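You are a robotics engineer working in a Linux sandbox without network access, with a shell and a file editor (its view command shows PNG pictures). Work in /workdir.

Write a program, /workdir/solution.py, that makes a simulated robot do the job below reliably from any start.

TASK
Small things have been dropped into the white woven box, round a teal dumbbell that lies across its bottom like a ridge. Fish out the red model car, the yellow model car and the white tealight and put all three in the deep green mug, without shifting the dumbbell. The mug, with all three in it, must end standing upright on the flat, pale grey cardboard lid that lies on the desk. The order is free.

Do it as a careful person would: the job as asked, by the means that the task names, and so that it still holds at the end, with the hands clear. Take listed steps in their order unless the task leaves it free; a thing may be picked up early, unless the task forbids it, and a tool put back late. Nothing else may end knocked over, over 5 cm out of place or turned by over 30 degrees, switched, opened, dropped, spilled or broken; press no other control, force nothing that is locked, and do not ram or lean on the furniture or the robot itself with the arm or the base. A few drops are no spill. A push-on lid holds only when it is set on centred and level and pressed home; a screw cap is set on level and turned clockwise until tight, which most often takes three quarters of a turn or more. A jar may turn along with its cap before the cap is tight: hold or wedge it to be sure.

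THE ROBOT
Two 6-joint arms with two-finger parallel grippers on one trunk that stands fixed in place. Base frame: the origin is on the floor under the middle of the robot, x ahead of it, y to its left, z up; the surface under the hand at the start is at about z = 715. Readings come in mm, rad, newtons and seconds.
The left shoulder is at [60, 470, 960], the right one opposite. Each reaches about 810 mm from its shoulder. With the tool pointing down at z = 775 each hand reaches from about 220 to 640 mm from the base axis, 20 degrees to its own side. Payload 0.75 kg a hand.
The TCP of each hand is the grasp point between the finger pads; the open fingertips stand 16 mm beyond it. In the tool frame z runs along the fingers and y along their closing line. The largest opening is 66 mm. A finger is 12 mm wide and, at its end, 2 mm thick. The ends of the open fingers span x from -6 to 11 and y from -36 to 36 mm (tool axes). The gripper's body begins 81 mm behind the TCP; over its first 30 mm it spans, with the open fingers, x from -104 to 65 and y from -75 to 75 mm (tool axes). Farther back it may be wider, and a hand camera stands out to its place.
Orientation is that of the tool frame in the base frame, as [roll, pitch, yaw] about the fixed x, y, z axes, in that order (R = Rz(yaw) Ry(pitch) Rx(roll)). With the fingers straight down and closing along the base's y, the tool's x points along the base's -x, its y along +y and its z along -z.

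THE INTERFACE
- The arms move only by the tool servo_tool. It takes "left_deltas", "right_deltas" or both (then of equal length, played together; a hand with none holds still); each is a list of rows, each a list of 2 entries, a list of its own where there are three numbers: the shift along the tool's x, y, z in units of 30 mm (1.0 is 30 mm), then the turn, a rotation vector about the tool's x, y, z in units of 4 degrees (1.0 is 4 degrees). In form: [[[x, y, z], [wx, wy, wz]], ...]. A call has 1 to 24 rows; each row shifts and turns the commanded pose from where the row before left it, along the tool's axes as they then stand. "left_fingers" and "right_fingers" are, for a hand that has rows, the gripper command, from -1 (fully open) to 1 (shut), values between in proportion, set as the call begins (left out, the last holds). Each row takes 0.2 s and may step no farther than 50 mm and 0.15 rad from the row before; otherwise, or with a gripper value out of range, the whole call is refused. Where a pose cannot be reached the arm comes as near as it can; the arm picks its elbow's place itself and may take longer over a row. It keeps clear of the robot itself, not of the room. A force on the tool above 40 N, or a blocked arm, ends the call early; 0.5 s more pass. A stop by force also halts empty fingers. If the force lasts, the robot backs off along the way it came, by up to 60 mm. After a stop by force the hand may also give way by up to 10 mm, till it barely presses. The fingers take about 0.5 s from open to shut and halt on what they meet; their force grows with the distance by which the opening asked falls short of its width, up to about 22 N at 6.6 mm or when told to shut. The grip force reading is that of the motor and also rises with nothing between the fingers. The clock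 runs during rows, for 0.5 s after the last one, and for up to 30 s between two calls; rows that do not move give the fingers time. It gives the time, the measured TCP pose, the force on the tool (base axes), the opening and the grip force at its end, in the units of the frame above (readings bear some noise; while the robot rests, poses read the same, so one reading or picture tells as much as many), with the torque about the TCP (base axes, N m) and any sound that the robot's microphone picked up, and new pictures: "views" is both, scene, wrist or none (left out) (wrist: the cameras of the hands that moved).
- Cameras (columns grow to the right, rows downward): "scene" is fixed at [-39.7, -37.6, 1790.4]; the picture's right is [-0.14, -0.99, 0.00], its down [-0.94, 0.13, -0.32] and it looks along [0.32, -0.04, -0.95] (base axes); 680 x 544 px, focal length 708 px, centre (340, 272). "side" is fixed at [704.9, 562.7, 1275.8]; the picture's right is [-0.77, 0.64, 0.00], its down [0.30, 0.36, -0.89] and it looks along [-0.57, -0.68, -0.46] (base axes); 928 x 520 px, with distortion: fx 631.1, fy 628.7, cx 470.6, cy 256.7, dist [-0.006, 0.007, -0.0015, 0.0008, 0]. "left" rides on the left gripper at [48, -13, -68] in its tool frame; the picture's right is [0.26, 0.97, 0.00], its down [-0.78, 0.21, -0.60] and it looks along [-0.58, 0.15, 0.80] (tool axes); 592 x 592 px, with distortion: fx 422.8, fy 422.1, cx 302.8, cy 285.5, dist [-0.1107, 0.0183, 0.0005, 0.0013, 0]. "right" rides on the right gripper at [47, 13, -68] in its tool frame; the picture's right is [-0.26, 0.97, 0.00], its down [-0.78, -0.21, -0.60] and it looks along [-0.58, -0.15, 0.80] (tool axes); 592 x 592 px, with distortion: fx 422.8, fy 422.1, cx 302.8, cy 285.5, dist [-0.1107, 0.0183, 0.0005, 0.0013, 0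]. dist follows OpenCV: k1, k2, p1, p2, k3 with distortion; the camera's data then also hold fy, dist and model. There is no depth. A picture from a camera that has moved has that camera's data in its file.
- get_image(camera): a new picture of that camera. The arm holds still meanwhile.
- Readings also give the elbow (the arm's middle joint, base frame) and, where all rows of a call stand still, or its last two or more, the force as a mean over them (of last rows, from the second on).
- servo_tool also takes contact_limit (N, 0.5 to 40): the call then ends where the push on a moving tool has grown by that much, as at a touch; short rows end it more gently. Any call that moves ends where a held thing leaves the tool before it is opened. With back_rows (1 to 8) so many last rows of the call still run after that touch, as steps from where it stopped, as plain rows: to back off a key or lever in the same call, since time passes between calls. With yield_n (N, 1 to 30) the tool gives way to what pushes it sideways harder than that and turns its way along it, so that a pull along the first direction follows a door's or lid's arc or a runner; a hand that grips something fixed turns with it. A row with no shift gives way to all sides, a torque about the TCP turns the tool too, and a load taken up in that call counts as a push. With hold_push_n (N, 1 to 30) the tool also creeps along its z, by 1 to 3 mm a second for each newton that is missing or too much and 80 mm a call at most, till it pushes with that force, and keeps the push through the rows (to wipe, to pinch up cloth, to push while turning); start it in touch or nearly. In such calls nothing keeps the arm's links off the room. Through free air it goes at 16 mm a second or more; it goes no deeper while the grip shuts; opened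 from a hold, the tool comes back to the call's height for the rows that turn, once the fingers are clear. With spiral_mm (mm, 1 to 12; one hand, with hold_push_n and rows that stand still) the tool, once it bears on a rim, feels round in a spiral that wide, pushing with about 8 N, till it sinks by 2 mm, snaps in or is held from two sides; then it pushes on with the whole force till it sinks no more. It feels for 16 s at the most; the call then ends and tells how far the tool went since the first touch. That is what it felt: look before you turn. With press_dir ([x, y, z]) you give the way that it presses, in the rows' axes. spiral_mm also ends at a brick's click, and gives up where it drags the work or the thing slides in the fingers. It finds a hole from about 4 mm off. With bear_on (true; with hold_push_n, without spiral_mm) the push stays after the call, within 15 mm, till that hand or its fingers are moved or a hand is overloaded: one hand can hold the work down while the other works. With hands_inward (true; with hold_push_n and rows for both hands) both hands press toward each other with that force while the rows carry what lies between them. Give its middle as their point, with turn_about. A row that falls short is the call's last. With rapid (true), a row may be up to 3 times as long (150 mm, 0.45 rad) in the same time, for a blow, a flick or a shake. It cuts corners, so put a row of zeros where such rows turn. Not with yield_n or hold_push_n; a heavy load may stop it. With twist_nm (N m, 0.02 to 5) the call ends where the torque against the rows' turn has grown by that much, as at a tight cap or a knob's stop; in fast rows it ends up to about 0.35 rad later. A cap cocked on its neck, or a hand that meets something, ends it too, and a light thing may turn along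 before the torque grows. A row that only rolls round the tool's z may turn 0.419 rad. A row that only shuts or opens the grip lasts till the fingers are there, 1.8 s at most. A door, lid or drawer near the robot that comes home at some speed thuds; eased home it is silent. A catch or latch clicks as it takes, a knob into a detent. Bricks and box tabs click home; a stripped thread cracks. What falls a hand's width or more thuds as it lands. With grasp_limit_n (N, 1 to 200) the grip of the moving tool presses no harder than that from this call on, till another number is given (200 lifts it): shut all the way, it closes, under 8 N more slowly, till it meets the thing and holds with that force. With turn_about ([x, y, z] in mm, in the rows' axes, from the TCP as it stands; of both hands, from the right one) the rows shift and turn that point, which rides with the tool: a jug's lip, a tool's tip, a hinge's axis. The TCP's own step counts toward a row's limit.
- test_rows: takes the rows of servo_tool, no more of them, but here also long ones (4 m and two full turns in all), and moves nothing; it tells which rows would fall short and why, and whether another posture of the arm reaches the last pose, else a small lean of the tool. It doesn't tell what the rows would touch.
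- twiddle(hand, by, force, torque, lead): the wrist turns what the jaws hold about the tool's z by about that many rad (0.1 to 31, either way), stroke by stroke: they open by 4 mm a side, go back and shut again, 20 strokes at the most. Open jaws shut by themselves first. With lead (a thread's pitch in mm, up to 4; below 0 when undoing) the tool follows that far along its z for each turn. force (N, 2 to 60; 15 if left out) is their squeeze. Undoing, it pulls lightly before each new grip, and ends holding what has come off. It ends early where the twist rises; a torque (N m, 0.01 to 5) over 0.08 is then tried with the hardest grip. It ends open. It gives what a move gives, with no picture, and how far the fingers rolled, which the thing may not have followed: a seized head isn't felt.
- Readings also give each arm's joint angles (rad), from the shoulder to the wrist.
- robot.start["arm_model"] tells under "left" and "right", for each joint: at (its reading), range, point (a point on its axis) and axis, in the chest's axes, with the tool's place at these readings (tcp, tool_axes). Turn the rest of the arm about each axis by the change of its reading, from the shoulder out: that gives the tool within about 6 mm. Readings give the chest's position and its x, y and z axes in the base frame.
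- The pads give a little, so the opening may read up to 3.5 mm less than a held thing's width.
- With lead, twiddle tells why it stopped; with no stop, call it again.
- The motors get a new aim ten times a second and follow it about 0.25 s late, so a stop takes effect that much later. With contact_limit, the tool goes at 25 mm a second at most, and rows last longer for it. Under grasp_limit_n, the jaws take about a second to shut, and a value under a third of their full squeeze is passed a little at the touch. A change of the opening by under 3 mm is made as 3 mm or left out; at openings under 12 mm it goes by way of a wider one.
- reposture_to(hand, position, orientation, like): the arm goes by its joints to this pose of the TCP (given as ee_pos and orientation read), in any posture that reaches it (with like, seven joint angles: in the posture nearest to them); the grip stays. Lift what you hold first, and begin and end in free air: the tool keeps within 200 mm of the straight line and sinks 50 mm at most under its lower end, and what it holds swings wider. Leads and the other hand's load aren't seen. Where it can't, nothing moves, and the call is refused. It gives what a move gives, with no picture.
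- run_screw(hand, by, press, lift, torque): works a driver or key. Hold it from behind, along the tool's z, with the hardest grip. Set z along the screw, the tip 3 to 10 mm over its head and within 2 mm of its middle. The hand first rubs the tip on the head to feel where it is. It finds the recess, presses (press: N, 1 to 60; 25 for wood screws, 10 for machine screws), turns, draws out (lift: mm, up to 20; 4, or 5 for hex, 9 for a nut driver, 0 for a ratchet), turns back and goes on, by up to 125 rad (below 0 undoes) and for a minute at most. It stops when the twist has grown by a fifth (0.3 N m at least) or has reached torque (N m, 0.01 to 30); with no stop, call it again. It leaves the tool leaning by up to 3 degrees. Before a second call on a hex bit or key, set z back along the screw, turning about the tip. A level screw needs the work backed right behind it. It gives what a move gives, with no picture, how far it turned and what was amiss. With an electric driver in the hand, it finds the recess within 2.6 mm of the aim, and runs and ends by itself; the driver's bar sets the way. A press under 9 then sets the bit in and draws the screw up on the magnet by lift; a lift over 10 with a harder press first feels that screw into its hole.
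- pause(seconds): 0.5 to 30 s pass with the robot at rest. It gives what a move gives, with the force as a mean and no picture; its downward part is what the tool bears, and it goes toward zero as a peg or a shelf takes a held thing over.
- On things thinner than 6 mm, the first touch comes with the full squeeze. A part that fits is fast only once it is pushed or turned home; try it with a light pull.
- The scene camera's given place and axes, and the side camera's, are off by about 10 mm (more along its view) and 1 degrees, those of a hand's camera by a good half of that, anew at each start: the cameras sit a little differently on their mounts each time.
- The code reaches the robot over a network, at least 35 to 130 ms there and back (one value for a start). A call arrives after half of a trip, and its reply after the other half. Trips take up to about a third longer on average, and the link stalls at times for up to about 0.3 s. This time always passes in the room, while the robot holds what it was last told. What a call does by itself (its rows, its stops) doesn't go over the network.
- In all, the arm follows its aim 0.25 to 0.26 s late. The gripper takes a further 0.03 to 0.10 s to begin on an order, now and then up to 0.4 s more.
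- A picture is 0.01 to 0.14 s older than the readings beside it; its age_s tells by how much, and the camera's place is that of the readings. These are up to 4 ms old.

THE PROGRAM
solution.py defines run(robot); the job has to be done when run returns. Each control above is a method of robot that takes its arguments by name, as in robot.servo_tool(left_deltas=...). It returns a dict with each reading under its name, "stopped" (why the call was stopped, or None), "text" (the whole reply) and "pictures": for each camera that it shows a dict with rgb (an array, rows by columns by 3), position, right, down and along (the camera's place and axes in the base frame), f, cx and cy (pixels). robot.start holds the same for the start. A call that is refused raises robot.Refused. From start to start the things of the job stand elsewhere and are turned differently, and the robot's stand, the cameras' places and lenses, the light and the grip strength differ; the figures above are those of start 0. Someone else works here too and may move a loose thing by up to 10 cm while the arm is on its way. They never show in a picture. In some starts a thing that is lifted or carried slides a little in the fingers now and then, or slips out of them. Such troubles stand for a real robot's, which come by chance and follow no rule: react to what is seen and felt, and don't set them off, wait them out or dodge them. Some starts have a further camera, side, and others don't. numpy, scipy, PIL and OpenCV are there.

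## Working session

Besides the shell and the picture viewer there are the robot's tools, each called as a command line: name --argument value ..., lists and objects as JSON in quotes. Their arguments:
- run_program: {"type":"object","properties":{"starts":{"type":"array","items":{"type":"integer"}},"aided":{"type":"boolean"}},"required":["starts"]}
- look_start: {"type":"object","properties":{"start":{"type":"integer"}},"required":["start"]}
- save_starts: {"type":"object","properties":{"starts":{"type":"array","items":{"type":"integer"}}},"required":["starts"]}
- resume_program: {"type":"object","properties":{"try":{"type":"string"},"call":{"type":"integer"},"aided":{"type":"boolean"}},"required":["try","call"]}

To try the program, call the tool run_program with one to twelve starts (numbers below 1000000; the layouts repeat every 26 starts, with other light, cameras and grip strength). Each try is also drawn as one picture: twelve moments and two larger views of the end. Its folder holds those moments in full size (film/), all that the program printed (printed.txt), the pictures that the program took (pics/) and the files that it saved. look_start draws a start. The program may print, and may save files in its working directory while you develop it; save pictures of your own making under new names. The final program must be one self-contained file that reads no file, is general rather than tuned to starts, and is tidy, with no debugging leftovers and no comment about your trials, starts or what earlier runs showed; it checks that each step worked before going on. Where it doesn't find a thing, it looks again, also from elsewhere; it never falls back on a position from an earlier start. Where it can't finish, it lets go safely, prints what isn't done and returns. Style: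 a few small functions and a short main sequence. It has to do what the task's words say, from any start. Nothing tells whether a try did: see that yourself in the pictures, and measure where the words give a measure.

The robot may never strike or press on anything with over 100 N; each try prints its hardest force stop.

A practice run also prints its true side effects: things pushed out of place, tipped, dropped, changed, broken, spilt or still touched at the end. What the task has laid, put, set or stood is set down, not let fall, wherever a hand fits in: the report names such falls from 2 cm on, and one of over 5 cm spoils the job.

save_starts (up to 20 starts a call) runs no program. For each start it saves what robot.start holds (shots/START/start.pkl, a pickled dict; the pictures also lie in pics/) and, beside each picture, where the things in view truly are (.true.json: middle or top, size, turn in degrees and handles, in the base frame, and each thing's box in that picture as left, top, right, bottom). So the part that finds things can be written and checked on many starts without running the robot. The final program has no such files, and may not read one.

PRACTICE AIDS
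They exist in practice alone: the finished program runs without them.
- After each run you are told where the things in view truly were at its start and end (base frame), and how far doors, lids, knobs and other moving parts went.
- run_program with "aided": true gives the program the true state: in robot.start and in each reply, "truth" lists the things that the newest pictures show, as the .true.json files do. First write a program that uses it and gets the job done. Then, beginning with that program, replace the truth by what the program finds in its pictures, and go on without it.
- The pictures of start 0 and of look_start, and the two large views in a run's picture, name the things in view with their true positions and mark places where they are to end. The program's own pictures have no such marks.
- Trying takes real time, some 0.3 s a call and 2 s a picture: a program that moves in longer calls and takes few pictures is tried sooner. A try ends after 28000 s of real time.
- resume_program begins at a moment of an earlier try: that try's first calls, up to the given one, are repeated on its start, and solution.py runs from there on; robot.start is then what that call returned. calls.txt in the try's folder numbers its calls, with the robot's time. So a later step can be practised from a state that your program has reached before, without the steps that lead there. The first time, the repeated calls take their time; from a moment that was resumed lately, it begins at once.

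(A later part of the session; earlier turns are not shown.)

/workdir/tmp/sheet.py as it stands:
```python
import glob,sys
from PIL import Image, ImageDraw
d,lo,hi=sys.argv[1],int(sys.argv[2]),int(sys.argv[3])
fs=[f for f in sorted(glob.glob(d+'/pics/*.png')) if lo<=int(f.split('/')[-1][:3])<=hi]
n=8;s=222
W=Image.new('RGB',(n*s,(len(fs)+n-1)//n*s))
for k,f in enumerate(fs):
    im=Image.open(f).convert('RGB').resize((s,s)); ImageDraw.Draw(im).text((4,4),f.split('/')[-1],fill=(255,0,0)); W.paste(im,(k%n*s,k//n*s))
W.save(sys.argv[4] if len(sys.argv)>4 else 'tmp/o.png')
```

run_program --starts '[10025,10026,10027,10028,10029,10030,520031,520047,730031,730034,911117,911124]'

```text
start 10025: the program ran to its end; ended at 425 s after 250 calls; force stops 0; side effects: none; picture: runs/029_start10025/film.png
truly, at the start (base frame, mm): model car middle [380.0, 330.0, 738.0], turned -90.0 degrees; mug middle [317.0, -1.0, 762.0], turned 27.0 degrees; model car middle [340.0, 170.0, 738.0], turned -90.0 degrees; tealight middle [420.0, 170.0, 731.0], turned -90.0 degrees; box lid middle [333.0, -296.0, 721.0], turned -143.0 degrees; dumbbell middle [380.0, 250.0, 756.0], turned 0.0 degrees; woven box middle [380.0, 250.0, 782.0], turned -90.0 degrees; model car front wheels middle [380.0, 311.0, 729.0], turned to -0.0 degrees (shut 0.0, open 360.0); model car rear wheels middle [380.0, 349.0, 729.0], turned to -0.0 degrees (shut 0.0, open 360.0); start key middle [557.0, 5.0, 751.0], slid to -0.0 (shut 0.0, open 2.0); model car rear wheels middle [340.0, 189.0, 729.0], turned to -0.0 degrees (shut 0.0, open 360.0); massage ball middle [610.0, 320.0, 752.0], turned -90.0 degrees; model car front wheels middle [340.0, 151.0, 729.0], turned to -0.0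 degrees (shut 0.0, open 360.0); massage ball middle [610.0, 240.0, 752.0], turned -90.0 degrees; stretch timer middle [570.0, 50.0, 733.0], turned -90.0 degrees; timer dial middle [575.0, 84.0, 759.0], turned to 0.0 degrees (shut 0.0, open 270.0)
truly, at the end (base frame, mm): model car middle [336.0, -297.0, 788.0], turned -148.0 degrees; mug middle [351.0, -289.0, 775.0], turned 31.0 degrees; model car middle [336.0, -297.0, 764.0], turned 56.0 degrees; tealight middle [332.0, -311.0, 743.0], turned 95.0 degrees; box lid middle [333.0, -296.0, 721.0], turned -143.0 degrees; dumbbell middle [380.0, 250.0, 756.0], turned 0.0 degrees; model car front wheels middle [319.0, -308.0, 782.0], turned to -17.2 degrees (shut 0.0, open 360.0); model car rear wheels middle [325.0, -314.0, 760.0], turned to 101.4 degrees (shut 0.0, open 360.0); model car rear wheels middle [351.0, -288.0, 776.0], turned to -98.2 degrees (shut 0.0, open 360.0); model car front wheels middle [346.0, -284.0, 750.0], turned to 252.2 degrees (shut 0.0, open 360.0); woven box middle [380.0, 250.0, 782.0], turned -90.0 degrees; left pedal middle [670.0, -538.0, 896.0], turned to -0.0 degrees (shut 0.0, open 360.0); massage ball middle [610.0, 320.0, 752.0], turned -90.0 degrees; dumbbell middle [630.0, 550.0, 741.0], turned -6.0 degrees; dumbbell middle [640.0, 450.0, 741.0], turned 5.0 degrees
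truly, parts that move: model car front wheels turns from 0 (shut) to 360 (open) degrees: -0 at the start, -0 to -0 on the way, -0 at the end; model car rear wheels turns from 0 (shut) to 360 (open) degrees: -0 at the start, -0 to -0 on the way, -0 at the end; start key slides from 0 (shut) to 2 (open) mm: -0 at the start, -0 to -0 on the way, -0 at the end; model car rear wheels turns from 0 (shut) to 360 (open) degrees: -0 at the start, -0 to -0 on the way, -0 at the end; model car front wheels turns from 0 (shut) to 360 (open) degrees: -0 at the start, -0 to -0 on the way, -0 at the end; timer dial turns from 0 (shut) to 270 (open) degrees: 0 at the start, 0 to 0 on the way, 0 at the end; left pedal turns from 0 (shut) to 360 (open) degrees: -0 at the start, -0 to -0 on the way, -0 at the end; model car rear wheels turns from 0 (shut) to 360 (open) degrees: -0 at the start, -94.1 to 101.5 on the way, -94.1 at the end

start 10026: the program ran to its end; ended at 349 s after 222 calls; force stops 0; side effects: none; picture: runs/029_start10026/film.png
truly, at the start (base frame, mm): model car middle [430.0, 280.0, 738.0], turned -90.0 degrees; mug middle [369.0, -40.0, 762.0], turned 22.0 degrees; model car middle [390.0, 120.0, 738.0], turned -90.0 degrees; tealight middle [470.0, 120.0, 731.0], turned -90.0 degrees; box lid middle [411.0, -359.0, 721.0], turned 32.0 degrees; dumbbell middle [430.0, 200.0, 756.0], turned 0.0 degrees; woven box middle [430.0, 200.0, 782.0], turned -90.0 degrees; model car rear wheels middle [390.0, 139.0, 729.0], turned to -0.0 degrees (shut 0.0, open 360.0); model car front wheels middle [390.0, 101.0, 729.0], turned to -0.0 degrees (shut 0.0, open 360.0); model car front wheels middle [430.0, 261.0, 729.0], turned to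 -0.0 degrees (shut 0.0, open 360.0); model car rear wheels middle [430.0, 299.0, 729.0], turned to -0.0 degrees (shut 0.0, open 360.0); start key middle [607.0, -45.0, 751.0], slid to -0.0 (shut 0.0, open 2.0)
truly, at the end (base frame, mm): model car middle [428.0, -366.0, 783.0], turned 44.0 degrees; mug middle [427.0, -360.0, 775.0], turned 15.0 degrees; model car middle [394.0, -362.0, 783.0], turned -37.0 degrees; tealight middle [413.0, -365.0, 743.0], turned -96.0 degrees; box lid middle [411.0, -359.0, 721.0], turned 32.0 degrees; dumbbell middle [430.0, 200.0, 756.0], turned 0.0 degrees; model car rear wheels middle [402.0, -358.0, 802.0], turned to -339.6 degrees (shut 0.0, open 360.0); model car front wheels middle [419.0, -364.0, 802.0], turned to -89.6 degrees (shut 0.0, open 360.0); model car front wheels middle [402.0, -358.0, 764.0], turned to 6.0 degrees (shut 0.0, open 360.0); model car rear wheels middle [419.0, -364.0, 764.0], turned to -343.6 degrees (shut 0.0, open 360.0); woven box middle [430.0, 200.0, 782.0], turned -90.0 degrees; left pedal middle [720.0, -588.0, 896.0], turned to -0.0 degrees (shut 0.0, open 360.0)
truly, parts that move: model car rear wheels turns from 0 (shut) to 360 (open) degrees: -0 at the start, -0 to -0 on the way, 0 at the end; model car front wheels turns from 0 (shut) to 360 (open) degrees: -0 at the start, -0 to -0 on the way, 0 at the end; model car front wheels turns from 0 (shut) to 360 (open) degrees: -0 at the start, -0 to -0 on the way, 0 at the end; model car rear wheels turns from 0 (shut) to 360 (open) degrees: -0 at the start, -0 to -0 on the way, 0 at the end; start key slides from 0 (shut) to 2 (open) mm: -0 at the start, -0 to -0 on the way, -0 at the end; model car front wheels turns from 0 (shut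) to 360 (open) degrees: -0 at the start, -89.6 to 10.4 on the way, -89.6 at the end; timer dial turns from 0 (shut) to 270 (open) degrees: 0 at the start, 0 to 0 on the way, 0 at the end; model car rear wheels turns from 0 (shut) to 360 (open) degrees: -0 at the start, -338.5 to 4.5 on the way, -338.5 at the end

start 10027: the program ran to its end; ended at 388 s after 234 calls; force stops 0; side effects: none; picture: runs/029_start10027/film.png
truly, at the start (base frame, mm): model car middle [330.0, 180.0, 738.0], turned -90.0 degrees; mug middle [331.0, -155.0, 762.0], turned 0.0 degrees; model car middle [290.0, 20.0, 738.0], turned -90.0 degrees; tealight middle [370.0, 20.0, 731.0], turned -90.0 degrees; box lid middle [317.0, -377.0, 721.0], turned 141.0 degrees; dumbbell middle [330.0, 100.0, 756.0], turned 0.0 degrees; woven box middle [330.0, 100.0, 782.0], turned -90.0 degrees; model car rear wheels middle [290.0, 39.0, 729.0], turned to -0.0 degrees (shut 0.0, open 360.0); model car front wheels middle [290.0, 1.0, 729.0], turned to -0.0 degrees (shut 0.0, open 360.0); model car front wheels middle [330.0, 161.0, 729.0], turned to -0.0 degrees (shut 0.0, open 360.0); model car rear wheels middle [330.0, 199.0, 729.0], turned to -0.0 degrees (shut 0.0, open 360.0); face cloth middle [611.0, -421.0, 718.0], its own corners [[456.0, -263.0, 718.0], [453.0, -565.0, 718.0], [757.0, -573.0, 718.0], [759.0, -271.0, 718.0]], 100% lying open; hourglass middle [635.0, -205.0, 777.0], turned -90.0 degrees; left pedal middle [620.0, -688.0, 896.0], turned to -0.0 degrees (shut 0.0, open 360.0); start key middle [507.0, -145.0, 751.0], slid to -0.0 (shut 0.0, open 2.0); timer dial middle [524.0, -66.0, 759.0], turned to 0.0 degrees (shut 0.0, open 270.0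)
truly, at the end (base frame, mm): model car middle [319.0, -375.0, 788.0], turned -56.0 degrees; mug middle [337.0, -376.0, 775.0], turned -4.0 degrees; model car middle [320.0, -375.0, 765.0], turned 124.0 degrees; tealight middle [312.0, -364.0, 743.0], turned -112.0 degrees; box lid middle [317.0, -377.0, 721.0], turned 141.0 degrees; dumbbell middle [330.0, 100.0, 756.0], turned 0.0 degrees; model car front wheels middle [330.0, -391.0, 780.0], turned to 28.2 degrees (shut 0.0, open 360.0); model car rear wheels middle [309.0, -360.0, 779.0], turned to -318.1 degrees (shut 0.0, open 360.0); model car rear wheels middle [330.0, -390.0, 753.0], turned to -2.8 degrees (shut 0.0, open 360.0); model car front wheels middle [308.0, -359.0, 758.0], turned to 50.6 degrees (shut 0.0, open 360.0); dumbbell middle [580.0, 400.0, 741.0], turned -6.0 degrees; left pedal middle [620.0, -688.0, 896.0], turned to -0.0 degrees (shut 0.0, open 360.0); face cloth middle [611.0, -421.0, 718.0], its own corners [[456.0, -263.0, 718.0], [453.0, -565.0, 718.0], [757.0, -573.0, 718.0], [759.0, -271.0, 718.0]], 100% lying open; dumbbell middle [590.0, 300.0, 741.0], turned 5.0 degrees; woven box middle [330.0, 100.0, 782.0], turned -90.0 degrees
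truly, parts that move: model car rear wheels turns from 0 (shut) to 360 (open) degrees: -0 at the start, -0 to -0 on the way, 0 at the end; model car front wheels turns from 0 (shut) to 360 (open) degrees: -0 at the start, -0 to -0 on the way, 0 at the end; model car front wheels turns from 0 (shut) to 360 (open) degrees: -0 at the start, -0 to -0 on the way, 0 at the end; model car rear wheels turns from 0 (shut) to 360 (open) degrees: -0 at the start, -0 to -0 on the way, 0 at the end; left pedal turns from 0 (shut) to 360 (open) degrees: -0 at the start, -0 to -0 on the way, -0 at the end; start key slides from 0 (shut) to 2 (open) mm: -0 at the start, -0 to -0 on the way, -0 at the end; timer dial turns from 0 (shut) to 270 (open) degrees: 0 at the start, 0 to 0 on the way, 0 at the end; model car rear wheels turns from 0 (shut) to 360 (open) degrees: -0 at the start, -2.9 to -0 on the way, -2.8 at the end

start 10028: the program ran to its end; ended at 375 s after 237 calls; force stops 0; side effects: none; picture: runs/029_start10028/film.png
truly, at the start (base frame, mm): model car middle [380.0, 230.0, 738.0], turned -90.0 degrees; mug middle [300.0, -103.0, 762.0], turned -146.0 degrees; model car middle [340.0, 70.0, 738.0], turned -90.0 degrees; tealight middle [420.0, 70.0, 731.0], turned -90.0 degrees; box lid middle [349.0, -415.0, 721.0], turned 122.0 degrees; dumbbell middle [380.0, 150.0, 756.0], turned 0.0 degrees; woven box middle [380.0, 150.0, 782.0], turned -90.0 degrees; model car rear wheels middle [340.0, 89.0, 729.0], turned to -0.0 degrees (shut 0.0, open 360.0); model car front wheels middle [340.0, 51.0, 729.0], turned to -0.0 degrees (shut 0.0, open 360.0); model car front wheels middle [380.0, 211.0, 729.0], turned to -0.0 degrees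 (shut 0.0, open 360.0); model car rear wheels middle [380.0, 249.0, 729.0], turned to -0.0 degrees (shut 0.0, open 360.0); timer dial middle [574.0, -16.0, 759.0], turned to 0.0 degrees (shut 0.0, open 270.0); massage ball middle [610.0, 140.0, 752.0], turned -90.0 degrees; massage ball middle [610.0, 220.0, 752.0], turned -90.0 degrees; stretch timer middle [570.0, -50.0, 733.0], turned -90.0 degrees; ball tray middle [610.0, 180.0, 730.0], turned -90.0 degrees
truly, at the end (base frame, mm): model car middle [347.0, -414.0, 791.0], turned -21.0 degrees; mug middle [333.0, -422.0, 775.0], turned -149.0 degrees; model car middle [347.0, -412.0, 766.0], turned 161.0 degrees; tealight middle [352.0, -417.0, 743.0], turned -89.0 degrees; box lid middle [349.0, -415.0, 721.0], turned 122.0 degrees; dumbbell middle [380.0, 150.0, 756.0], turned 0.0 degrees; model car front wheels middle [366.0, -421.0, 786.0], turned to 52.2 degrees (shut 0.0, open 360.0); model car rear wheels middle [331.0, -408.0, 778.0], turned to -33.7 degrees (shut 0.0, open 360.0); model car rear wheels middle [366.0, -420.0, 762.0], turned to 5.7 degrees (shut 0.0, open 360.0); model car front wheels middle [332.0, -408.0, 753.0], turned to 102.7 degrees (shut 0.0, open 360.0); woven box middle [380.0, 150.0, 782.0], turned -90.0 degrees; left pedal middle [670.0, -638.0, 896.0], turned to -0.0 degrees (shut 0.0, open 360.0); dumbbell middle [630.0, 450.0, 741.0], turned -6.0 degrees; dumbbell middle [640.0, 350.0, 741.0], turned 5.0 degrees
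truly, parts that move: model car rear wheels turns from 0 (shut) to 360 (open) degrees: -0 at the start, -0 to -0 on the way, 0 at the end; model car front wheels turns from 0 (shut) to 360 (open) degrees: -0 at the start, -0 to -0 on the way, 0 at the end; model car front wheels turns from 0 (shut) to 360 (open) degrees: -0 at the start, -0 to -0 on the way, -0 at the end; model car rear wheels turns from 0 (shut) to 360 (open) degrees: -0 at the start, -0 to -0 on the way, -0 at the end; timer dial turns from 0 (shut) to 270 (open) degrees: 0 at the start, 0 to 0 on the way, 0 at the end; start key slides from 0 (shut) to 2 (open) mm: -0 at the start, -0 to -0 on the way, -0 at the end; model car rear wheels turns from 0 (shut) to 360 (open) degrees: -0 at the start, -0 to 58.2 on the way, 58.2 at the end; model car front wheels turns from 0 (shut) to 360 (open) degrees: -0 at the start, -0 to 75.1 on the way, 53.8 at the end

start 10029: the program ran to its end; ended at 371 s after 223 calls; force stops 0; side effects: none; picture: runs/029_start10029/film.png
truly, at the start (base frame, mm): model car middle [380.0, 230.0, 738.0], turned -90.0 degrees; mug middle [401.0, -84.0, 762.0], turned -155.0 degrees; model car middle [340.0, 70.0, 738.0], turned -90.0 degrees; tealight middle [420.0, 70.0, 731.0], turned -90.0 degrees; box lid middle [330.0, -285.0, 721.0], turned 2.0 degrees; dumbbell middle [380.0, 150.0, 756.0], turned 0.0 degrees; woven box middle [380.0, 150.0, 782.0], turned -90.0 degrees; model car rear wheels middle [340.0, 89.0, 729.0], turned to -0.0 degrees (shut 0.0, open 360.0); model car front wheels middle [340.0, 51.0, 729.0], turned to -0.0 degrees (shut 0.0, open 360.0); model car front wheels middle [380.0, 211.0, 729.0], turned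 to -0.0 degrees (shut 0.0, open 360.0); model car rear wheels middle [380.0, 249.0, 729.0], turned to -0.0 degrees (shut 0.0, open 360.0); start key middle [557.0, -95.0, 751.0], slid to -0.0 (shut 0.0, open 2.0); timer dial middle [574.0, -16.0, 759.0], turned to 0.0 degrees (shut 0.0, open 270.0); stretch timer middle [570.0, -50.0, 733.0], turned -90.0 degrees; massage ball middle [610.0, 140.0, 752.0], turned -90.0 degrees; massage ball middle [610.0, 220.0, 752.0], turned -90.0 degrees
truly, at the end (base frame, mm): model car middle [332.0, -287.0, 790.0], turned -30.0 degrees; mug middle [317.0, -293.0, 775.0], turned -159.0 degrees; model car middle [333.0, -287.0, 765.0], turned 150.0 degrees; tealight middle [338.0, -291.0, 743.0], turned -123.0 degrees; box lid middle [330.0, -285.0, 721.0], turned 2.0 degrees; dumbbell middle [380.0, 150.0, 756.0], turned 0.0 degrees; model car front wheels middle [350.0, -297.0, 784.0], turned to 34.3 degrees (shut 0.0, open 360.0); model car rear wheels middle [317.0, -279.0, 778.0], turned to -60.7 degrees (shut 0.0, open 360.0); model car rear wheels middle [350.0, -297.0, 758.0], turned to 44.0 degrees (shut 0.0, open 360.0); model car front wheels middle [318.0, -278.0, 754.0], turned to 174.0 degrees (shut 0.0, open 360.0); woven box middle [380.0, 150.0, 782.0], turned -90.0 degrees; left pedal middle [670.0, -638.0, 896.0], turned to -0.0 degrees (shut 0.0, open 360.0); dumbbell middle [640.0, 350.0, 741.0], turned 5.0 degrees
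truly, parts that move: model car rear wheels turns from 0 (shut) to 360 (open) degrees: -0 at the start, -0 to -0 on the way, 0 at the end; model car front wheels turns from 0 (shut) to 360 (open) degrees: -0 at the start, -0 to -0 on the way, 0 at the end; model car front wheels turns from 0 (shut) to 360 (open) degrees: -0 at the start, -0 to -0 on the way, -0 at the end; model car rear wheels turns from 0 (shut) to 360 (open) degrees: -0 at the start, -0 to -0 on the way, -0 at the end; start key slides from 0 (shut) to 2 (open) mm: -0 at the start, -0 to -0 on the way, -0 at the end; timer dial turns from 0 (shut) to 270 (open) degrees: 0 at the start, 0 to 0 on the way, 0 at the end; model car rear wheels turns from 0 (shut) to 360 (open) degrees: -0 at the start, -0 to 46.8 on the way, 46.8 at the end; model car front wheels turns from 0 (shut) to 360 (open) degrees: -0 at the start, -0 to 30.3 on the way, 30.3 at the end

start 10030: the program ran to its end; ended at 347 s after 211 calls; force stops 0; side effects: none; picture: runs/029_start10030/film.png
truly, at the start (base frame, mm): model car middle [430.0, 230.0, 738.0], turned -90.0 degrees; mug middle [468.0, -75.0, 762.0], turned -13.0 degrees; model car middle [390.0, 70.0, 738.0], turned -90.0 degrees; tealight middle [470.0, 70.0, 731.0], turned -90.0 degrees; box lid middle [423.0, -358.0, 721.0], turned 91.0 degrees; dumbbell middle [430.0, 150.0, 756.0], turned 0.0 degrees; woven box middle [430.0, 150.0, 782.0], turned -90.0 degrees; model car rear wheels middle [390.0, 89.0, 729.0], turned to -0.0 degrees (shut 0.0, open 360.0); model car front wheels middle [390.0, 51.0, 729.0], turned to -0.0 degrees (shut 0.0, open 360.0); model car front wheels middle [430.0, 211.0, 729.0], turned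 to -0.0 degrees (shut 0.0, open 360.0); model car rear wheels middle [430.0, 249.0, 729.0], turned to -0.0 degrees (shut 0.0, open 360.0); timer dial middle [625.0, -15.0, 759.0], turned to 0.0 degrees (shut 0.0, open 270.0); start key middle [607.0, -95.0, 751.0], slid to -0.0 (shut 0.0, open 2.0); massage ball middle [660.0, 140.0, 752.0], turned -90.0 degrees; stretch timer middle [620.0, -50.0, 733.0], turned -90.0 degrees; massage ball middle [660.0, 220.0, 752.0], turned -90.0 degrees
truly, at the end (base frame, mm): model car middle [442.0, -347.0, 783.0], turned 45.0 degrees; mug middle [446.0, -364.0, 775.0], turned -14.0 degrees; model car middle [413.0, -362.0, 783.0], turned 21.0 degrees; tealight middle [424.0, -363.0, 743.0], turned 27.0 degrees; box lid middle [423.0, -358.0, 721.0], turned 91.0 degrees; dumbbell middle [430.0, 150.0, 756.0], turned 0.0 degrees; model car rear wheels middle [422.0, -359.0, 802.0], turned to -433.9 degrees (shut 0.0, open 360.0); model car front wheels middle [434.0, -348.0, 802.0], turned to -172.8 degrees (shut 0.0, open 360.0); model car front wheels middle [422.0, -359.0, 764.0], turned to -114.0 degrees (shut 0.0, open 360.0); model car rear wheels middle [432.0, -350.0, 764.0], turned to -361.6 degrees (shut 0.0, open 360.0); woven box middle [430.0, 150.0, 782.0], turned -90.0 degrees
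truly, parts that move: model car rear wheels turns from 0 (shut) to 360 (open) degrees: -0 at the start, -0 to -0 on the way, 0 at the end; model car front wheels turns from 0 (shut) to 360 (open) degrees: -0 at the start, -0 to -0 on the way, 0 at the end; model car front wheels turns from 0 (shut) to 360 (open) degrees: -0 at the start, -0 to -0 on the way, 0 at the end; model car rear wheels turns from 0 (shut) to 360 (open) degrees: -0 at the start, -0 to -0 on the way, 0 at the end; timer dial turns from 0 (shut) to 270 (open) degrees: 0 at the start, 0 to 0 on the way, 0 at the end; start key slides from 0 (shut) to 2 (open) mm: -0 at the start, -0 to -0 on the way, -0 at the end; model car rear wheels turns from 0 (shut) to 360 (open) degrees: -0 at the start, -432.7 to -0 on the way, -432.7 at the end; model car front wheels turns from 0 (shut) to 360 (open) degrees: -0 at the start, -0 to -0 on the way, -0 at the end

start 520031: the program ran to its end; ended at 352 s after 209 calls; force stops 0; side effects: none; picture: runs/029_start520031/film.png
truly, at the start (base frame, mm): model car middle [430.0, 280.0, 738.0], turned -90.0 degrees; mug middle [377.0, -32.0, 762.0], turned -62.0 degrees; model car middle [390.0, 120.0, 738.0], turned -90.0 degrees; tealight middle [470.0, 120.0, 731.0], turned -90.0 degrees; box lid middle [412.0, -284.0, 721.0], turned 154.0 degrees; dumbbell middle [430.0, 200.0, 756.0], turned 0.0 degrees; woven box middle [430.0, 200.0, 782.0], turned -90.0 degrees; model car front wheels middle [390.0, 101.0, 729.0], turned to -0.0 degrees (shut 0.0, open 360.0); model car rear wheels middle [390.0, 139.0, 729.0], turned to -0.0 degrees (shut 0.0, open 360.0); model car front wheels middle [430.0, 261.0, 729.0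], turned to -0.0 degrees (shut 0.0, open 360.0); start key middle [607.0, -45.0, 751.0], slid to -0.0 (shut 0.0, open 2.0); model car rear wheels middle [430.0, 299.0, 729.0], turned to -0.0 degrees (shut 0.0, open 360.0); timer dial middle [625.0, 35.0, 759.0], turned to 0.0 degrees (shut 0.0, open 270.0); stretch timer middle [620.0, 0.0, 733.0], turned -90.0 degrees
truly, at the end (base frame, mm): model car middle [410.0, -286.0, 788.0], turned 16.0 degrees; mug middle [418.0, -302.0, 775.0], turned -63.0 degrees; model car middle [411.0, -286.0, 765.0], turned 168.0 degrees; tealight middle [406.0, -280.0, 743.0], turned -87.0 degrees; box lid middle [412.0, -284.0, 721.0], turned 154.0 degrees; dumbbell middle [430.0, 200.0, 756.0], turned 0.0 degrees; model car rear wheels middle [392.0, -290.0, 779.0], turned to -100.4 degrees (shut 0.0, open 360.0); model car front wheels middle [429.0, -280.0, 780.0], turned to -1.0 degrees (shut 0.0, open 360.0); model car rear wheels middle [428.0, -289.0, 754.0], turned to 3.0 degrees (shut 0.0, open 360.0); woven box middle [430.0, 200.0, 782.0], turned -90.0 degrees
truly, parts that move: model car front wheels turns from 0 (shut) to 360 (open) degrees: -0 at the start, -0 to -0 on the way, -0 at the end; model car rear wheels turns from 0 (shut) to 360 (open) degrees: -0 at the start, -0 to -0 on the way, -0 at the end; model car front wheels turns from 0 (shut) to 360 (open) degrees: -0 at the start, -0 to -0 on the way, -0 at the end; start key slides from 0 (shut) to 2 (open) mm: -0 at the start, -0 to -0 on the way, -0 at the end; model car rear wheels turns from 0 (shut) to 360 (open) degrees: -0 at the start, -0 to -0 on the way, -0 at the end; timer dial turns from 0 (shut) to 270 (open) degrees: 0 at the start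, 0 to 0 on the way, 0 at the end; model car front wheels turns from 0 (shut) to 360 (open) degrees: -0 at the start, -6.1 to 87.9 on the way, -1 at the end; left pedal turns from 0 (shut) to 360 (open) degrees: -0 at the start, -0 to -0 on the way, -0 at the end

start 520047: the program ran to its end; ended at 437 s after 264 calls; force stops 0; side effects: none; picture: runs/029_start520047/film.png
truly, at the start (base frame, mm): model car middle [380.0, 230.0, 738.0], turned -90.0 degrees; mug middle [418.0, -111.0, 762.0], turned -160.0 degrees; model car middle [340.0, 70.0, 738.0], turned -90.0 degrees; tealight middle [420.0, 70.0, 731.0], turned -90.0 degrees; box lid middle [335.0, -367.0, 721.0], turned 72.0 degrees; dumbbell middle [380.0, 150.0, 756.0], turned 0.0 degrees; woven box middle [380.0, 150.0, 782.0], turned -90.0 degrees; model car rear wheels middle [340.0, 89.0, 729.0], turned to -0.0 degrees (shut 0.0, open 360.0); model car front wheels middle [340.0, 51.0, 729.0], turned to -0.0 degrees (shut 0.0, open 360.0); model car front wheels middle [380.0, 211.0, 729.0], turned to -0.0 degrees (shut 0.0, open 360.0); model car rear wheels middle [380.0, 249.0, 729.0], turned to -0.0 degrees (shut 0.0, open 360.0); start key middle [557.0, -95.0, 751.0], slid to -0.0 (shut 0.0, open 2.0); timer dial middle [575.0, -15.0, 759.0], turned to 0.0 degrees (shut 0.0, open 270.0); massage ball middle [610.0, 140.0, 752.0], turned -90.0 degrees; stretch timer middle [570.0, -50.0, 733.0], turned -90.0 degrees; massage ball middle [610.0, 220.0, 752.0], turned -90.0 degrees
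truly, at the end (base frame, mm): model car middle [357.0, -354.0, 786.0], turned 118.0 degrees; mug middle [324.0, -369.0, 775.0], turned -167.0 degrees; model car middle [327.0, -375.0, 783.0], turned 32.0 degrees; tealight middle [345.0, -359.0, 743.0], turned -64.0 degrees; box lid middle [335.0, -367.0, 721.0], turned 72.0 degrees; dumbbell middle [380.0, 150.0, 756.0], turned 0.0 degrees; model car rear wheels middle [325.0, -367.0, 802.0], turned to -120.5 degrees (shut 0.0, open 360.0); model car front wheels middle [344.0, -350.0, 803.0], turned to -231.9 degrees (shut 0.0, open 360.0); model car rear wheels middle [353.0, -366.0, 769.0], turned to -286.5 degrees (shut 0.0, open 360.0); model car front wheels middle [326.0, -366.0, 764.0], turned to 88.7 degrees (shut 0.0, open 360.0); woven box middle [380.0, 150.0, 782.0], turned -90.0 degrees; dumbbell middle [630.0, 450.0, 741.0], turned -6.0 degrees; left pedal middle [670.0, -638.0, 896.0], turned to -0.0 degrees (shut 0.0, open 360.0); dumbbell middle [640.0, 350.0, 741.0], turned 5.0 degrees
truly, parts that move: model car rear wheels turns from 0 (shut) to 360 (open) degrees: -0 at the start, -0 to 7.9 on the way, 7.9 at the end; model car front wheels turns from 0 (shut) to 360 (open) degrees: -0 at the start, -0 to -0 on the way, 0 at the end; model car front wheels turns from 0 (shut) to 360 (open) degrees: -0 at the start, -0 to -0 on the way, 0 at the end; model car rear wheels turns from 0 (shut) to 360 (open) degrees: -0 at the start, -0 to -0 on the way, 0 at the end; start key slides from 0 (shut) to 2 (open) mm: -0 at the start, -0 to -0 on the way, -0 at the end; timer dial turns from 0 (shut) to 270 (open) degrees: 0 at the start, 0 to 0 on the way, 0 at the end; model car rear wheels turns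 from 0 (shut) to 360 (open) degrees: -0 at the start, -120.4 to 18.8 on the way, -120.4 at the end; model car front wheels turns from 0 (shut) to 360 (open) degrees: -0 at the start, -232.7 to 5.4 on the way, -232.7 at the end

start 730031: the program ran to its end; ended at 435 s after 270 calls; force stops 0; side effects: index box lid was pushed out of place; picture: runs/029_start730031/film.png
truly, at the start (base frame, mm): model car middle [380.0, 230.0, 738.0], turned -90.0 degrees; mug middle [369.0, -99.0, 762.0], turned 173.0 degrees; model car middle [340.0, 70.0, 738.0], turned -90.0 degrees; tealight middle [420.0, 70.0, 731.0], turned -90.0 degrees; box lid middle [374.0, -371.0, 721.0], turned 103.0 degrees; dumbbell middle [380.0, 150.0, 756.0], turned 0.0 degrees; woven box middle [380.0, 150.0, 782.0], turned -90.0 degrees; model car rear wheels middle [340.0, 89.0, 729.0], turned to -0.0 degrees (shut 0.0, open 360.0); model car front wheels middle [340.0, 51.0, 729.0], turned to -0.0 degrees (shut 0.0, open 360.0); model car front wheels middle [380.0, 211.0, 729.0], turned to -0.0 degrees (shut 0.0, open 360.0); model car rear wheels middle [380.0, 249.0, 729.0], turned to -0.0 degrees (shut 0.0, open 360.0); timer dial middle [574.0, -16.0, 759.0], turned to 0.0 degrees (shut 0.0, open 270.0); massage ball middle [610.0, 140.0, 752.0], turned -90.0 degrees; massage ball middle [610.0, 220.0, 752.0], turned -90.0 degrees; ball tray middle [610.0, 180.0, 730.0], turned -90.0 degrees; stretch timer middle [570.0, -50.0, 733.0], turned -90.0 degrees
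truly, at the end (base frame, mm): model car middle [363.0, -491.0, 788.0], turned -28.0 degrees; mug middle [347.0, -490.0, 775.0], turned 179.0 degrees; model car middle [363.0, -490.0, 764.0], turned 178.0 degrees; tealight middle [379.0, -490.0, 743.0], turned -151.0 degrees; box lid middle [359.0, -493.0, 721.0], turned 93.0 degrees; dumbbell middle [380.0, 150.0, 756.0], turned 0.0 degrees; model car rear wheels middle [348.0, -482.0, 776.0], turned to -148.7 degrees (shut 0.0, open 360.0); model car front wheels middle [381.0, -500.0, 782.0], turned to -5.0 degrees (shut 0.0, open 360.0); model car rear wheels middle [384.0, -490.0, 761.0], turned to 19.2 degrees (shut 0.0, open 360.0); model car front wheels middle [347.0, -489.0, 750.0], turned to 31.6 degrees (shut 0.0, open 360.0); woven box middle [380.0, 150.0, 782.0], turned -90.0 degrees; left pedal middle [670.0, -638.0, 896.0], turned to -0.0 degrees (shut 0.0, open 360.0)
truly, parts that move: model car rear wheels turns from 0 (shut) to 360 (open) degrees: -0 at the start, -0 to -0 on the way, 0 at the end; model car front wheels turns from 0 (shut) to 360 (open) degrees: -0 at the start, -0 to -0 on the way, 0 at the end; model car front wheels turns from 0 (shut) to 360 (open) degrees: -0 at the start, -0 to -0 on the way, 0 at the end; model car rear wheels turns from 0 (shut) to 360 (open) degrees: -0 at the start, -0 to -0 on the way, 0 at the end; timer dial turns from 0 (shut) to 270 (open) degrees: 0 at the start, 0 to 0 on the way, 0 at the end; model car rear wheels turns from 0 (shut) to 360 (open) degrees: -0 at the start, -2 to -0 on the way, -2 at the end; start key slides from 0 (shut) to 2 (open) mm: -0 at the start, -0 to -0 on the way, -0 at the end; model car front wheels turns from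 0 (shut) to 360 (open) degrees: -0 at the start, -4.6 to -0 on the way, -4.6 at the end

start 730034: the program ran to its end; ended at 349 s after 211 calls; force stops 0; side effects: none; picture: runs/029_start730034/film.png
truly, at the start (base frame, mm): model car middle [380.0, 180.0, 738.0], turned -90.0 degrees; mug middle [296.0, -134.0, 762.0], turned -68.0 degrees; model car middle [340.0, 20.0, 738.0], turned -90.0 degrees; tealight middle [420.0, 20.0, 731.0], turned -90.0 degrees; box lid middle [347.0, -413.0, 721.0], turned 90.0 degrees; dumbbell middle [380.0, 100.0, 756.0], turned 0.0 degrees; woven box middle [380.0, 100.0, 782.0], turned -90.0 degrees; model car rear wheels middle [340.0, 39.0, 729.0], turned to -0.0 degrees (shut 0.0, open 360.0); model car front wheels middle [340.0, 1.0, 729.0], turned to -0.0 degrees (shut 0.0, open 360.0); model car front wheels middle [380.0, 161.0, 729.0], turned to -0.0 degrees (shut 0.0, open 360.0); model car rear wheels middle [380.0, 199.0, 729.0], turned to -0.0 degrees (shut 0.0, open 360.0); timer dial middle [574.0, -66.0, 759.0], turned to 0.0 degrees (shut 0.0, open 270.0); start key middle [557.0, -145.0, 751.0], slid to -0.0 (shut 0.0, open 2.0); massage ball middle [610.0, 90.0, 752.0], turned -90.0 degrees; stretch timer middle [570.0, -100.0, 733.0], turned -90.0 degrees; massage ball middle [610.0, 170.0, 752.0], turned -90.0 degrees
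truly, at the end (base frame, mm): model car middle [346.0, -411.0, 788.0], turned 7.0 degrees; mug middle [353.0, -427.0, 775.0], turned -72.0 degrees; model car middle [346.0, -410.0, 765.0], turned 158.0 degrees; tealight middle [355.0, -408.0, 744.0], turned -100.0 degrees; box lid middle [348.0, -413.0, 721.0], turned 90.0 degrees; dumbbell middle [380.0, 100.0, 756.0], turned 0.0 degrees; model car front wheels middle [366.0, -408.0, 784.0], turned to 11.1 degrees (shut 0.0, open 360.0); model car rear wheels middle [329.0, -413.0, 775.0], turned to -76.6 degrees (shut 0.0, open 360.0); model car rear wheels middle [365.0, -417.0, 760.0], turned to 9.0 degrees (shut 0.0, open 360.0); model car front wheels middle [331.0, -403.0, 753.0], turned to 36.1 degrees (shut 0.0, open 360.0); dumbbell middle [630.0, 400.0, 741.0], turned -6.0 degrees; left pedal middle [670.0, -688.0, 896.0], turned to -0.0 degrees (shut 0.0, open 360.0); woven box middle [380.0, 100.0, 782.0], turned -90.0 degrees
truly, parts that move: model car rear wheels turns from 0 (shut) to 360 (open) degrees: -0 at the start, -0 to -0 on the way, 0 at the end; model car front wheels turns from 0 (shut) to 360 (open) degrees: -0 at the start, -0 to -0 on the way, 0 at the end; model car front wheels turns from 0 (shut) to 360 (open) degrees: -0 at the start, -0 to -0 on the way, -0 at the end; model car rear wheels turns from 0 (shut) to 360 (open) degrees: -0 at the start, -0 to -0 on the way, -0 at the end; timer dial turns from 0 (shut) to 270 (open) degrees: 0 at the start, 0 to 0 on the way, 0 at the end; start key slides from 0 (shut) to 2 (open) mm: -0 at the start, -0 to -0 on the way, -0 at the end; model car rear wheels turns from 0 (shut) to 360 (open) degrees: -0 at the start, -0 to -0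 on the way, -0 at the end; model car front wheels turns from 0 (shut) to 360 (open) degrees: -0 at the start, -0 to -0 on the way, -0 at the end

start 911117: the program ran to its end; ended at 365 s after 225 calls; force stops 0; side effects: none; picture: runs/029_start911117/film.png
truly, at the start (base frame, mm): model car middle [380.0, 180.0, 738.0], turned -90.0 degrees; mug middle [364.0, -153.0, 762.0], turned -106.0 degrees; model car middle [340.0, 20.0, 738.0], turned -90.0 degrees; tealight middle [420.0, 20.0, 731.0], turned -90.0 degrees; box lid middle [373.0, -405.0, 721.0], turned -15.0 degrees; dumbbell middle [380.0, 100.0, 756.0], turned 0.0 degrees; woven box middle [380.0, 100.0, 782.0], turned -90.0 degrees; model car rear wheels middle [340.0, 39.0, 729.0], turned to -0.0 degrees (shut 0.0, open 360.0); model car front wheels middle [340.0, 1.0, 729.0], turned to -0.0 degrees (shut 0.0, open 360.0); model car front wheels middle [380.0, 161.0, 729.0], turned to -0.0 degrees (shut 0.0, open 360.0); model car rear wheels middle [380.0, 199.0, 729.0], turned to -0.0 degrees (shut 0.0, open 360.0); timer dial middle [575.0, -65.0, 759.0], turned to 0.0 degrees (shut 0.0, open 270.0); massage ball middle [610.0, 90.0, 752.0], turned -90.0 degrees; massage ball middle [610.0, 170.0, 752.0], turned -90.0 degrees; stretch timer middle [570.0, -100.0, 733.0], turned -90.0 degrees; start key middle [557.0, -145.0, 751.0], slid to -0.0 (shut 0.0, open 2.0)
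truly, at the end (base frame, mm): model car middle [374.0, -406.0, 789.0], turned 101.0 degrees; mug middle [364.0, -424.0, 775.0], turned -103.0 degrees; model car middle [360.0, -402.0, 768.0], turned -33.0 degrees; tealight middle [354.0, -404.0, 743.0], turned -86.0 degrees; box lid middle [373.0, -405.0, 721.0], turned -15.0 degrees; dumbbell middle [380.0, 100.0, 756.0], turned 0.0 degrees; model car front wheels middle [377.0, -397.0, 808.0], turned to 17.8 degrees (shut 0.0, open 360.0); model car rear wheels middle [354.0, -399.0, 788.0], turned to -98.8 degrees (shut 0.0, open 360.0); model car rear wheels middle [382.0, -424.0, 781.0], turned to -160.0 degrees (shut 0.0, open 360.0); model car front wheels middle [376.0, -413.0, 761.0], turned to 157.2 degrees (shut 0.0, open 360.0); dumbbell middle [630.0, 400.0, 741.0], turned -6.0 degrees; woven box middle [380.0, 100.0, 782.0], turned -90.0 degrees; left pedal middle [670.0, -688.0, 896.0], turned to -0.0 degrees (shut 0.0, open 360.0)
truly, parts that move: model car rear wheels turns from 0 (shut) to 360 (open) degrees: -0 at the start, -0.2 to -0 on the way, -0.2 at the end; model car front wheels turns from 0 (shut) to 360 (open) degrees: -0 at the start, -0.2 to -0 on the way, -0.2 at the end; model car front wheels turns from 0 (shut) to 360 (open) degrees: -0 at the start, -0.2 to -0 on the way, -0.2 at the end; model car rear wheels turns from 0 (shut) to 360 (open) degrees: -0 at the start, -0.2 to -0 on the way, -0.2 at the end; timer dial turns from 0 (shut) to 270 (open) degrees: 0 at the start, 0 to 0 on the way, 0 at the end; start key slides from 0 (shut) to 2 (open) mm: -0 at the start, -0 to -0 on the way, -0 at the end; model car rear wheels turns from 0 (shut) to 360 (open) degrees: -0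 at the start, -0.2 to 1.2 on the way, -0.2 at the end; model car front wheels turns from 0 (shut) to 360 (open) degrees: -0 at the start, -1.8 to 17.9 on the way, 17.8 at the end

start 911124: the program ran to its end; ended at 320 s after 197 calls; force stops 0; side effects: none; picture: runs/029_start911124/film.png
truly, at the start (base frame, mm): model car middle [380.0, 180.0, 738.0], turned -90.0 degrees; mug middle [296.0, -134.0, 762.0], turned -68.0 degrees; model car middle [340.0, 20.0, 738.0], turned -90.0 degrees; tealight middle [420.0, 20.0, 731.0], turned -90.0 degrees; box lid middle [347.0, -413.0, 721.0], turned 90.0 degrees; dumbbell middle [380.0, 100.0, 756.0], turned 0.0 degrees; woven box middle [380.0, 100.0, 782.0], turned -90.0 degrees; model car rear wheels middle [340.0, 39.0, 729.0], turned to -0.0 degrees (shut 0.0, open 360.0); model car front wheels middle [380.0, 161.0, 729.0], turned to -0.0 degrees (shut 0.0, open 360.0); model car front wheels middle [340.0, 1.0, 729.0], turned to -0.0 degrees (shut 0.0, open 360.0); model car rear wheels middle [380.0, 199.0, 729.0], turned to -0.0 degrees (shut 0.0, open 360.0); massage ball middle [610.0, 90.0, 752.0], turned -90.0 degrees; timer dial middle [575.0, -65.0, 759.0], turned to 0.0 degrees (shut 0.0, open 270.0); massage ball middle [610.0, 170.0, 752.0], turned -90.0 degrees; ball tray middle [610.0, 130.0, 730.0], turned -90.0 degrees; stretch timer middle [570.0, -100.0, 733.0], turned -90.0 degrees
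truly, at the end (base frame, mm): model car middle [345.0, -415.0, 788.0], turned -20.0 degrees; mug middle [351.0, -431.0, 775.0], turned -71.0 degrees; model car middle [345.0, -415.0, 764.0], turned 134.0 degrees; tealight middle [345.0, -406.0, 743.0], turned -92.0 degrees; box lid middle [347.0, -413.0, 721.0], turned 90.0 degrees; dumbbell middle [380.0, 100.0, 756.0], turned 0.0 degrees; model car rear wheels middle [327.0, -409.0, 778.0], turned to -1.5 degrees (shut 0.0, open 360.0); model car front wheels middle [363.0, -422.0, 779.0], turned to 82.5 degrees (shut 0.0, open 360.0); model car front wheels middle [332.0, -400.0, 757.0], turned to 65.7 degrees (shut 0.0, open 360.0); model car rear wheels middle [358.0, -427.0, 753.0], turned to -19.6 degrees (shut 0.0, open 360.0); dumbbell middle [630.0, 400.0, 741.0], turned -6.0 degrees; left pedal middle [670.0, -688.0, 896.0], turned to -0.0 degrees (shut 0.0, open 360.0); woven box middle [380.0, 100.0, 782.0], turned -90.0 degrees
truly, parts that move: model car rear wheels turns from 0 (shut) to 360 (open) degrees: -0 at the start, -0 to -0 on the way, 0 at the end; model car front wheels turns from 0 (shut) to 360 (open) degrees: -0 at the start, -0 to -0 on the way, 0 at the end; model car front wheels turns from 0 (shut) to 360 (open) degrees: -0 at the start, -0 to -0 on the way, 0 at the end; model car rear wheels turns from 0 (shut) to 360 (open) degrees: -0 at the start, -0 to -0 on the way, 0 at the end; timer dial turns from 0 (shut) to 270 (open) degrees: 0 at the start, 0 to 0 on the way, 0 at the end; model car rear wheels turns from 0 (shut) to 360 (open) degrees: -0 at the start, -0 to -0 on the way, -0 at the end; model car front wheels turns from 0 (shut) to 360 (open) degrees: -0 at the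 start, -0 to -0 on the way, -0 at the end; left pedal turns from 0 (shut) to 360 (open) degrees: -0 at the start, -0 to -0 on the way, -0 at the end
```

```bash
cd /workdir && cat runs/029_start730031/printed.txt; ls runs/029_start730031/film; ls runs/029_start730031/pics | grep right.png | tail -16 | tr '\n' ' '; awk '$1>=200' runs/029_start730031/calls.txt | awk '{printf "%s:%s%s ", $1,$2,($4=="get_image"?"I":"")}'; python tmp/sheet.py runs/029_start730031 215 400 tmp/o.png
```

```text
00_0s.png
01_18s.png
02_37s.png
03_62s.png
04_106s.png
05_125s.png
06_157s.png
07_191s.png
08_239s.png
09_306s.png
10_360s.png
11_435s.png
225_right.png 228_right.png 230_right.png 232_right.png 240_right.png 265_right.png 267_right.png 270_right.png 272_right.png 274_right.png 276_right.png 281_right.png 299_right.png 302_right.png 304_right.png 306_right.png 200:336.2 201:340.4 202:342.2 203:343.0 204:344.2 205:345.0 206:345.1I 207:346.2 208:347.0 209:347.8 210:349.0 211:350.4 212:352.1 213:353.4 214:354.4 215:356.2 216:357.1 217:357.9 218:359.6 219:360.5 220:361.2 221:363.1 222:363.9 223:365.7 224:366.5 225:367.7 226:370.3 227:371.7 228:373.5 229:375.3 230:375.4I 231:378.2 232:378.3I 233:382.2 234:382.3I 235:387.3 236:387.4I 237:389.3 238:389.4I 239:392.3 240:392.4I 241:395.0 242:397.2 243:398.0 244:399.2 245:399.3I 246:400.6 247:401.9 248:402.8 249:403.8 250:405.6 251:406.8 252:408.6 253:410.4 254:411.2 255:412.2 256:413.0 257:413.9 258:416.5 259:417.9 260:419.7 261:421.7 262:421.8I 263:424.7 264:424.8I 265:427.7 266:427.8I 267:430.7 268:430.8I 269:432.0 270:435.2 
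```

View /workdir/tmp/o.png

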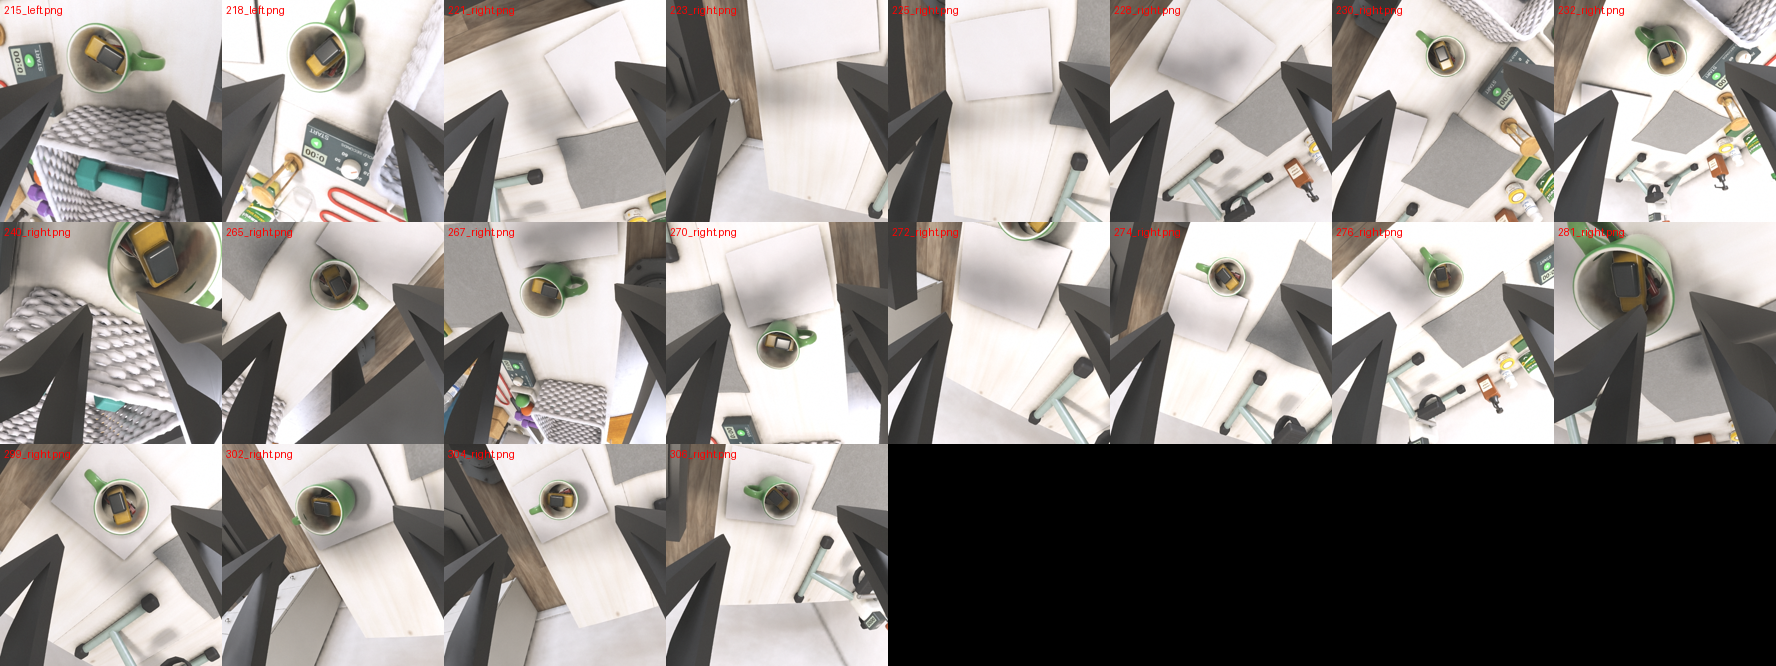

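```bash
cd /workdir && cat > solution.py <<'E'
def run(robot):
    s = robot.start
    print(s["right_ee_pos"], s["right_orientation"], s["right_gripper_width"], s["right_wrist_force"], s.get("stopped"))
    r = robot.get_image(camera="right")
    r = robot.get_image(camera="scene")
    print([(t["name"], t["centre"], t["yaw"], t["tilt"]) for t in r["truth"] if t["name"] in ("box lid", "mug")])
E
python - <<'E'
from PIL import Image
a=[Image.open('/workdir/runs/029_start730031/film/'+n) for n in ('09_306s.png','10_360s.png')]
W=Image.new('RGB',(1280,400)); [W.paste(x,(640*k,0)) for k,x in enumerate(a)]; W.save('/workdir/tmp/o.png')
E
```

```text
(no output)
```

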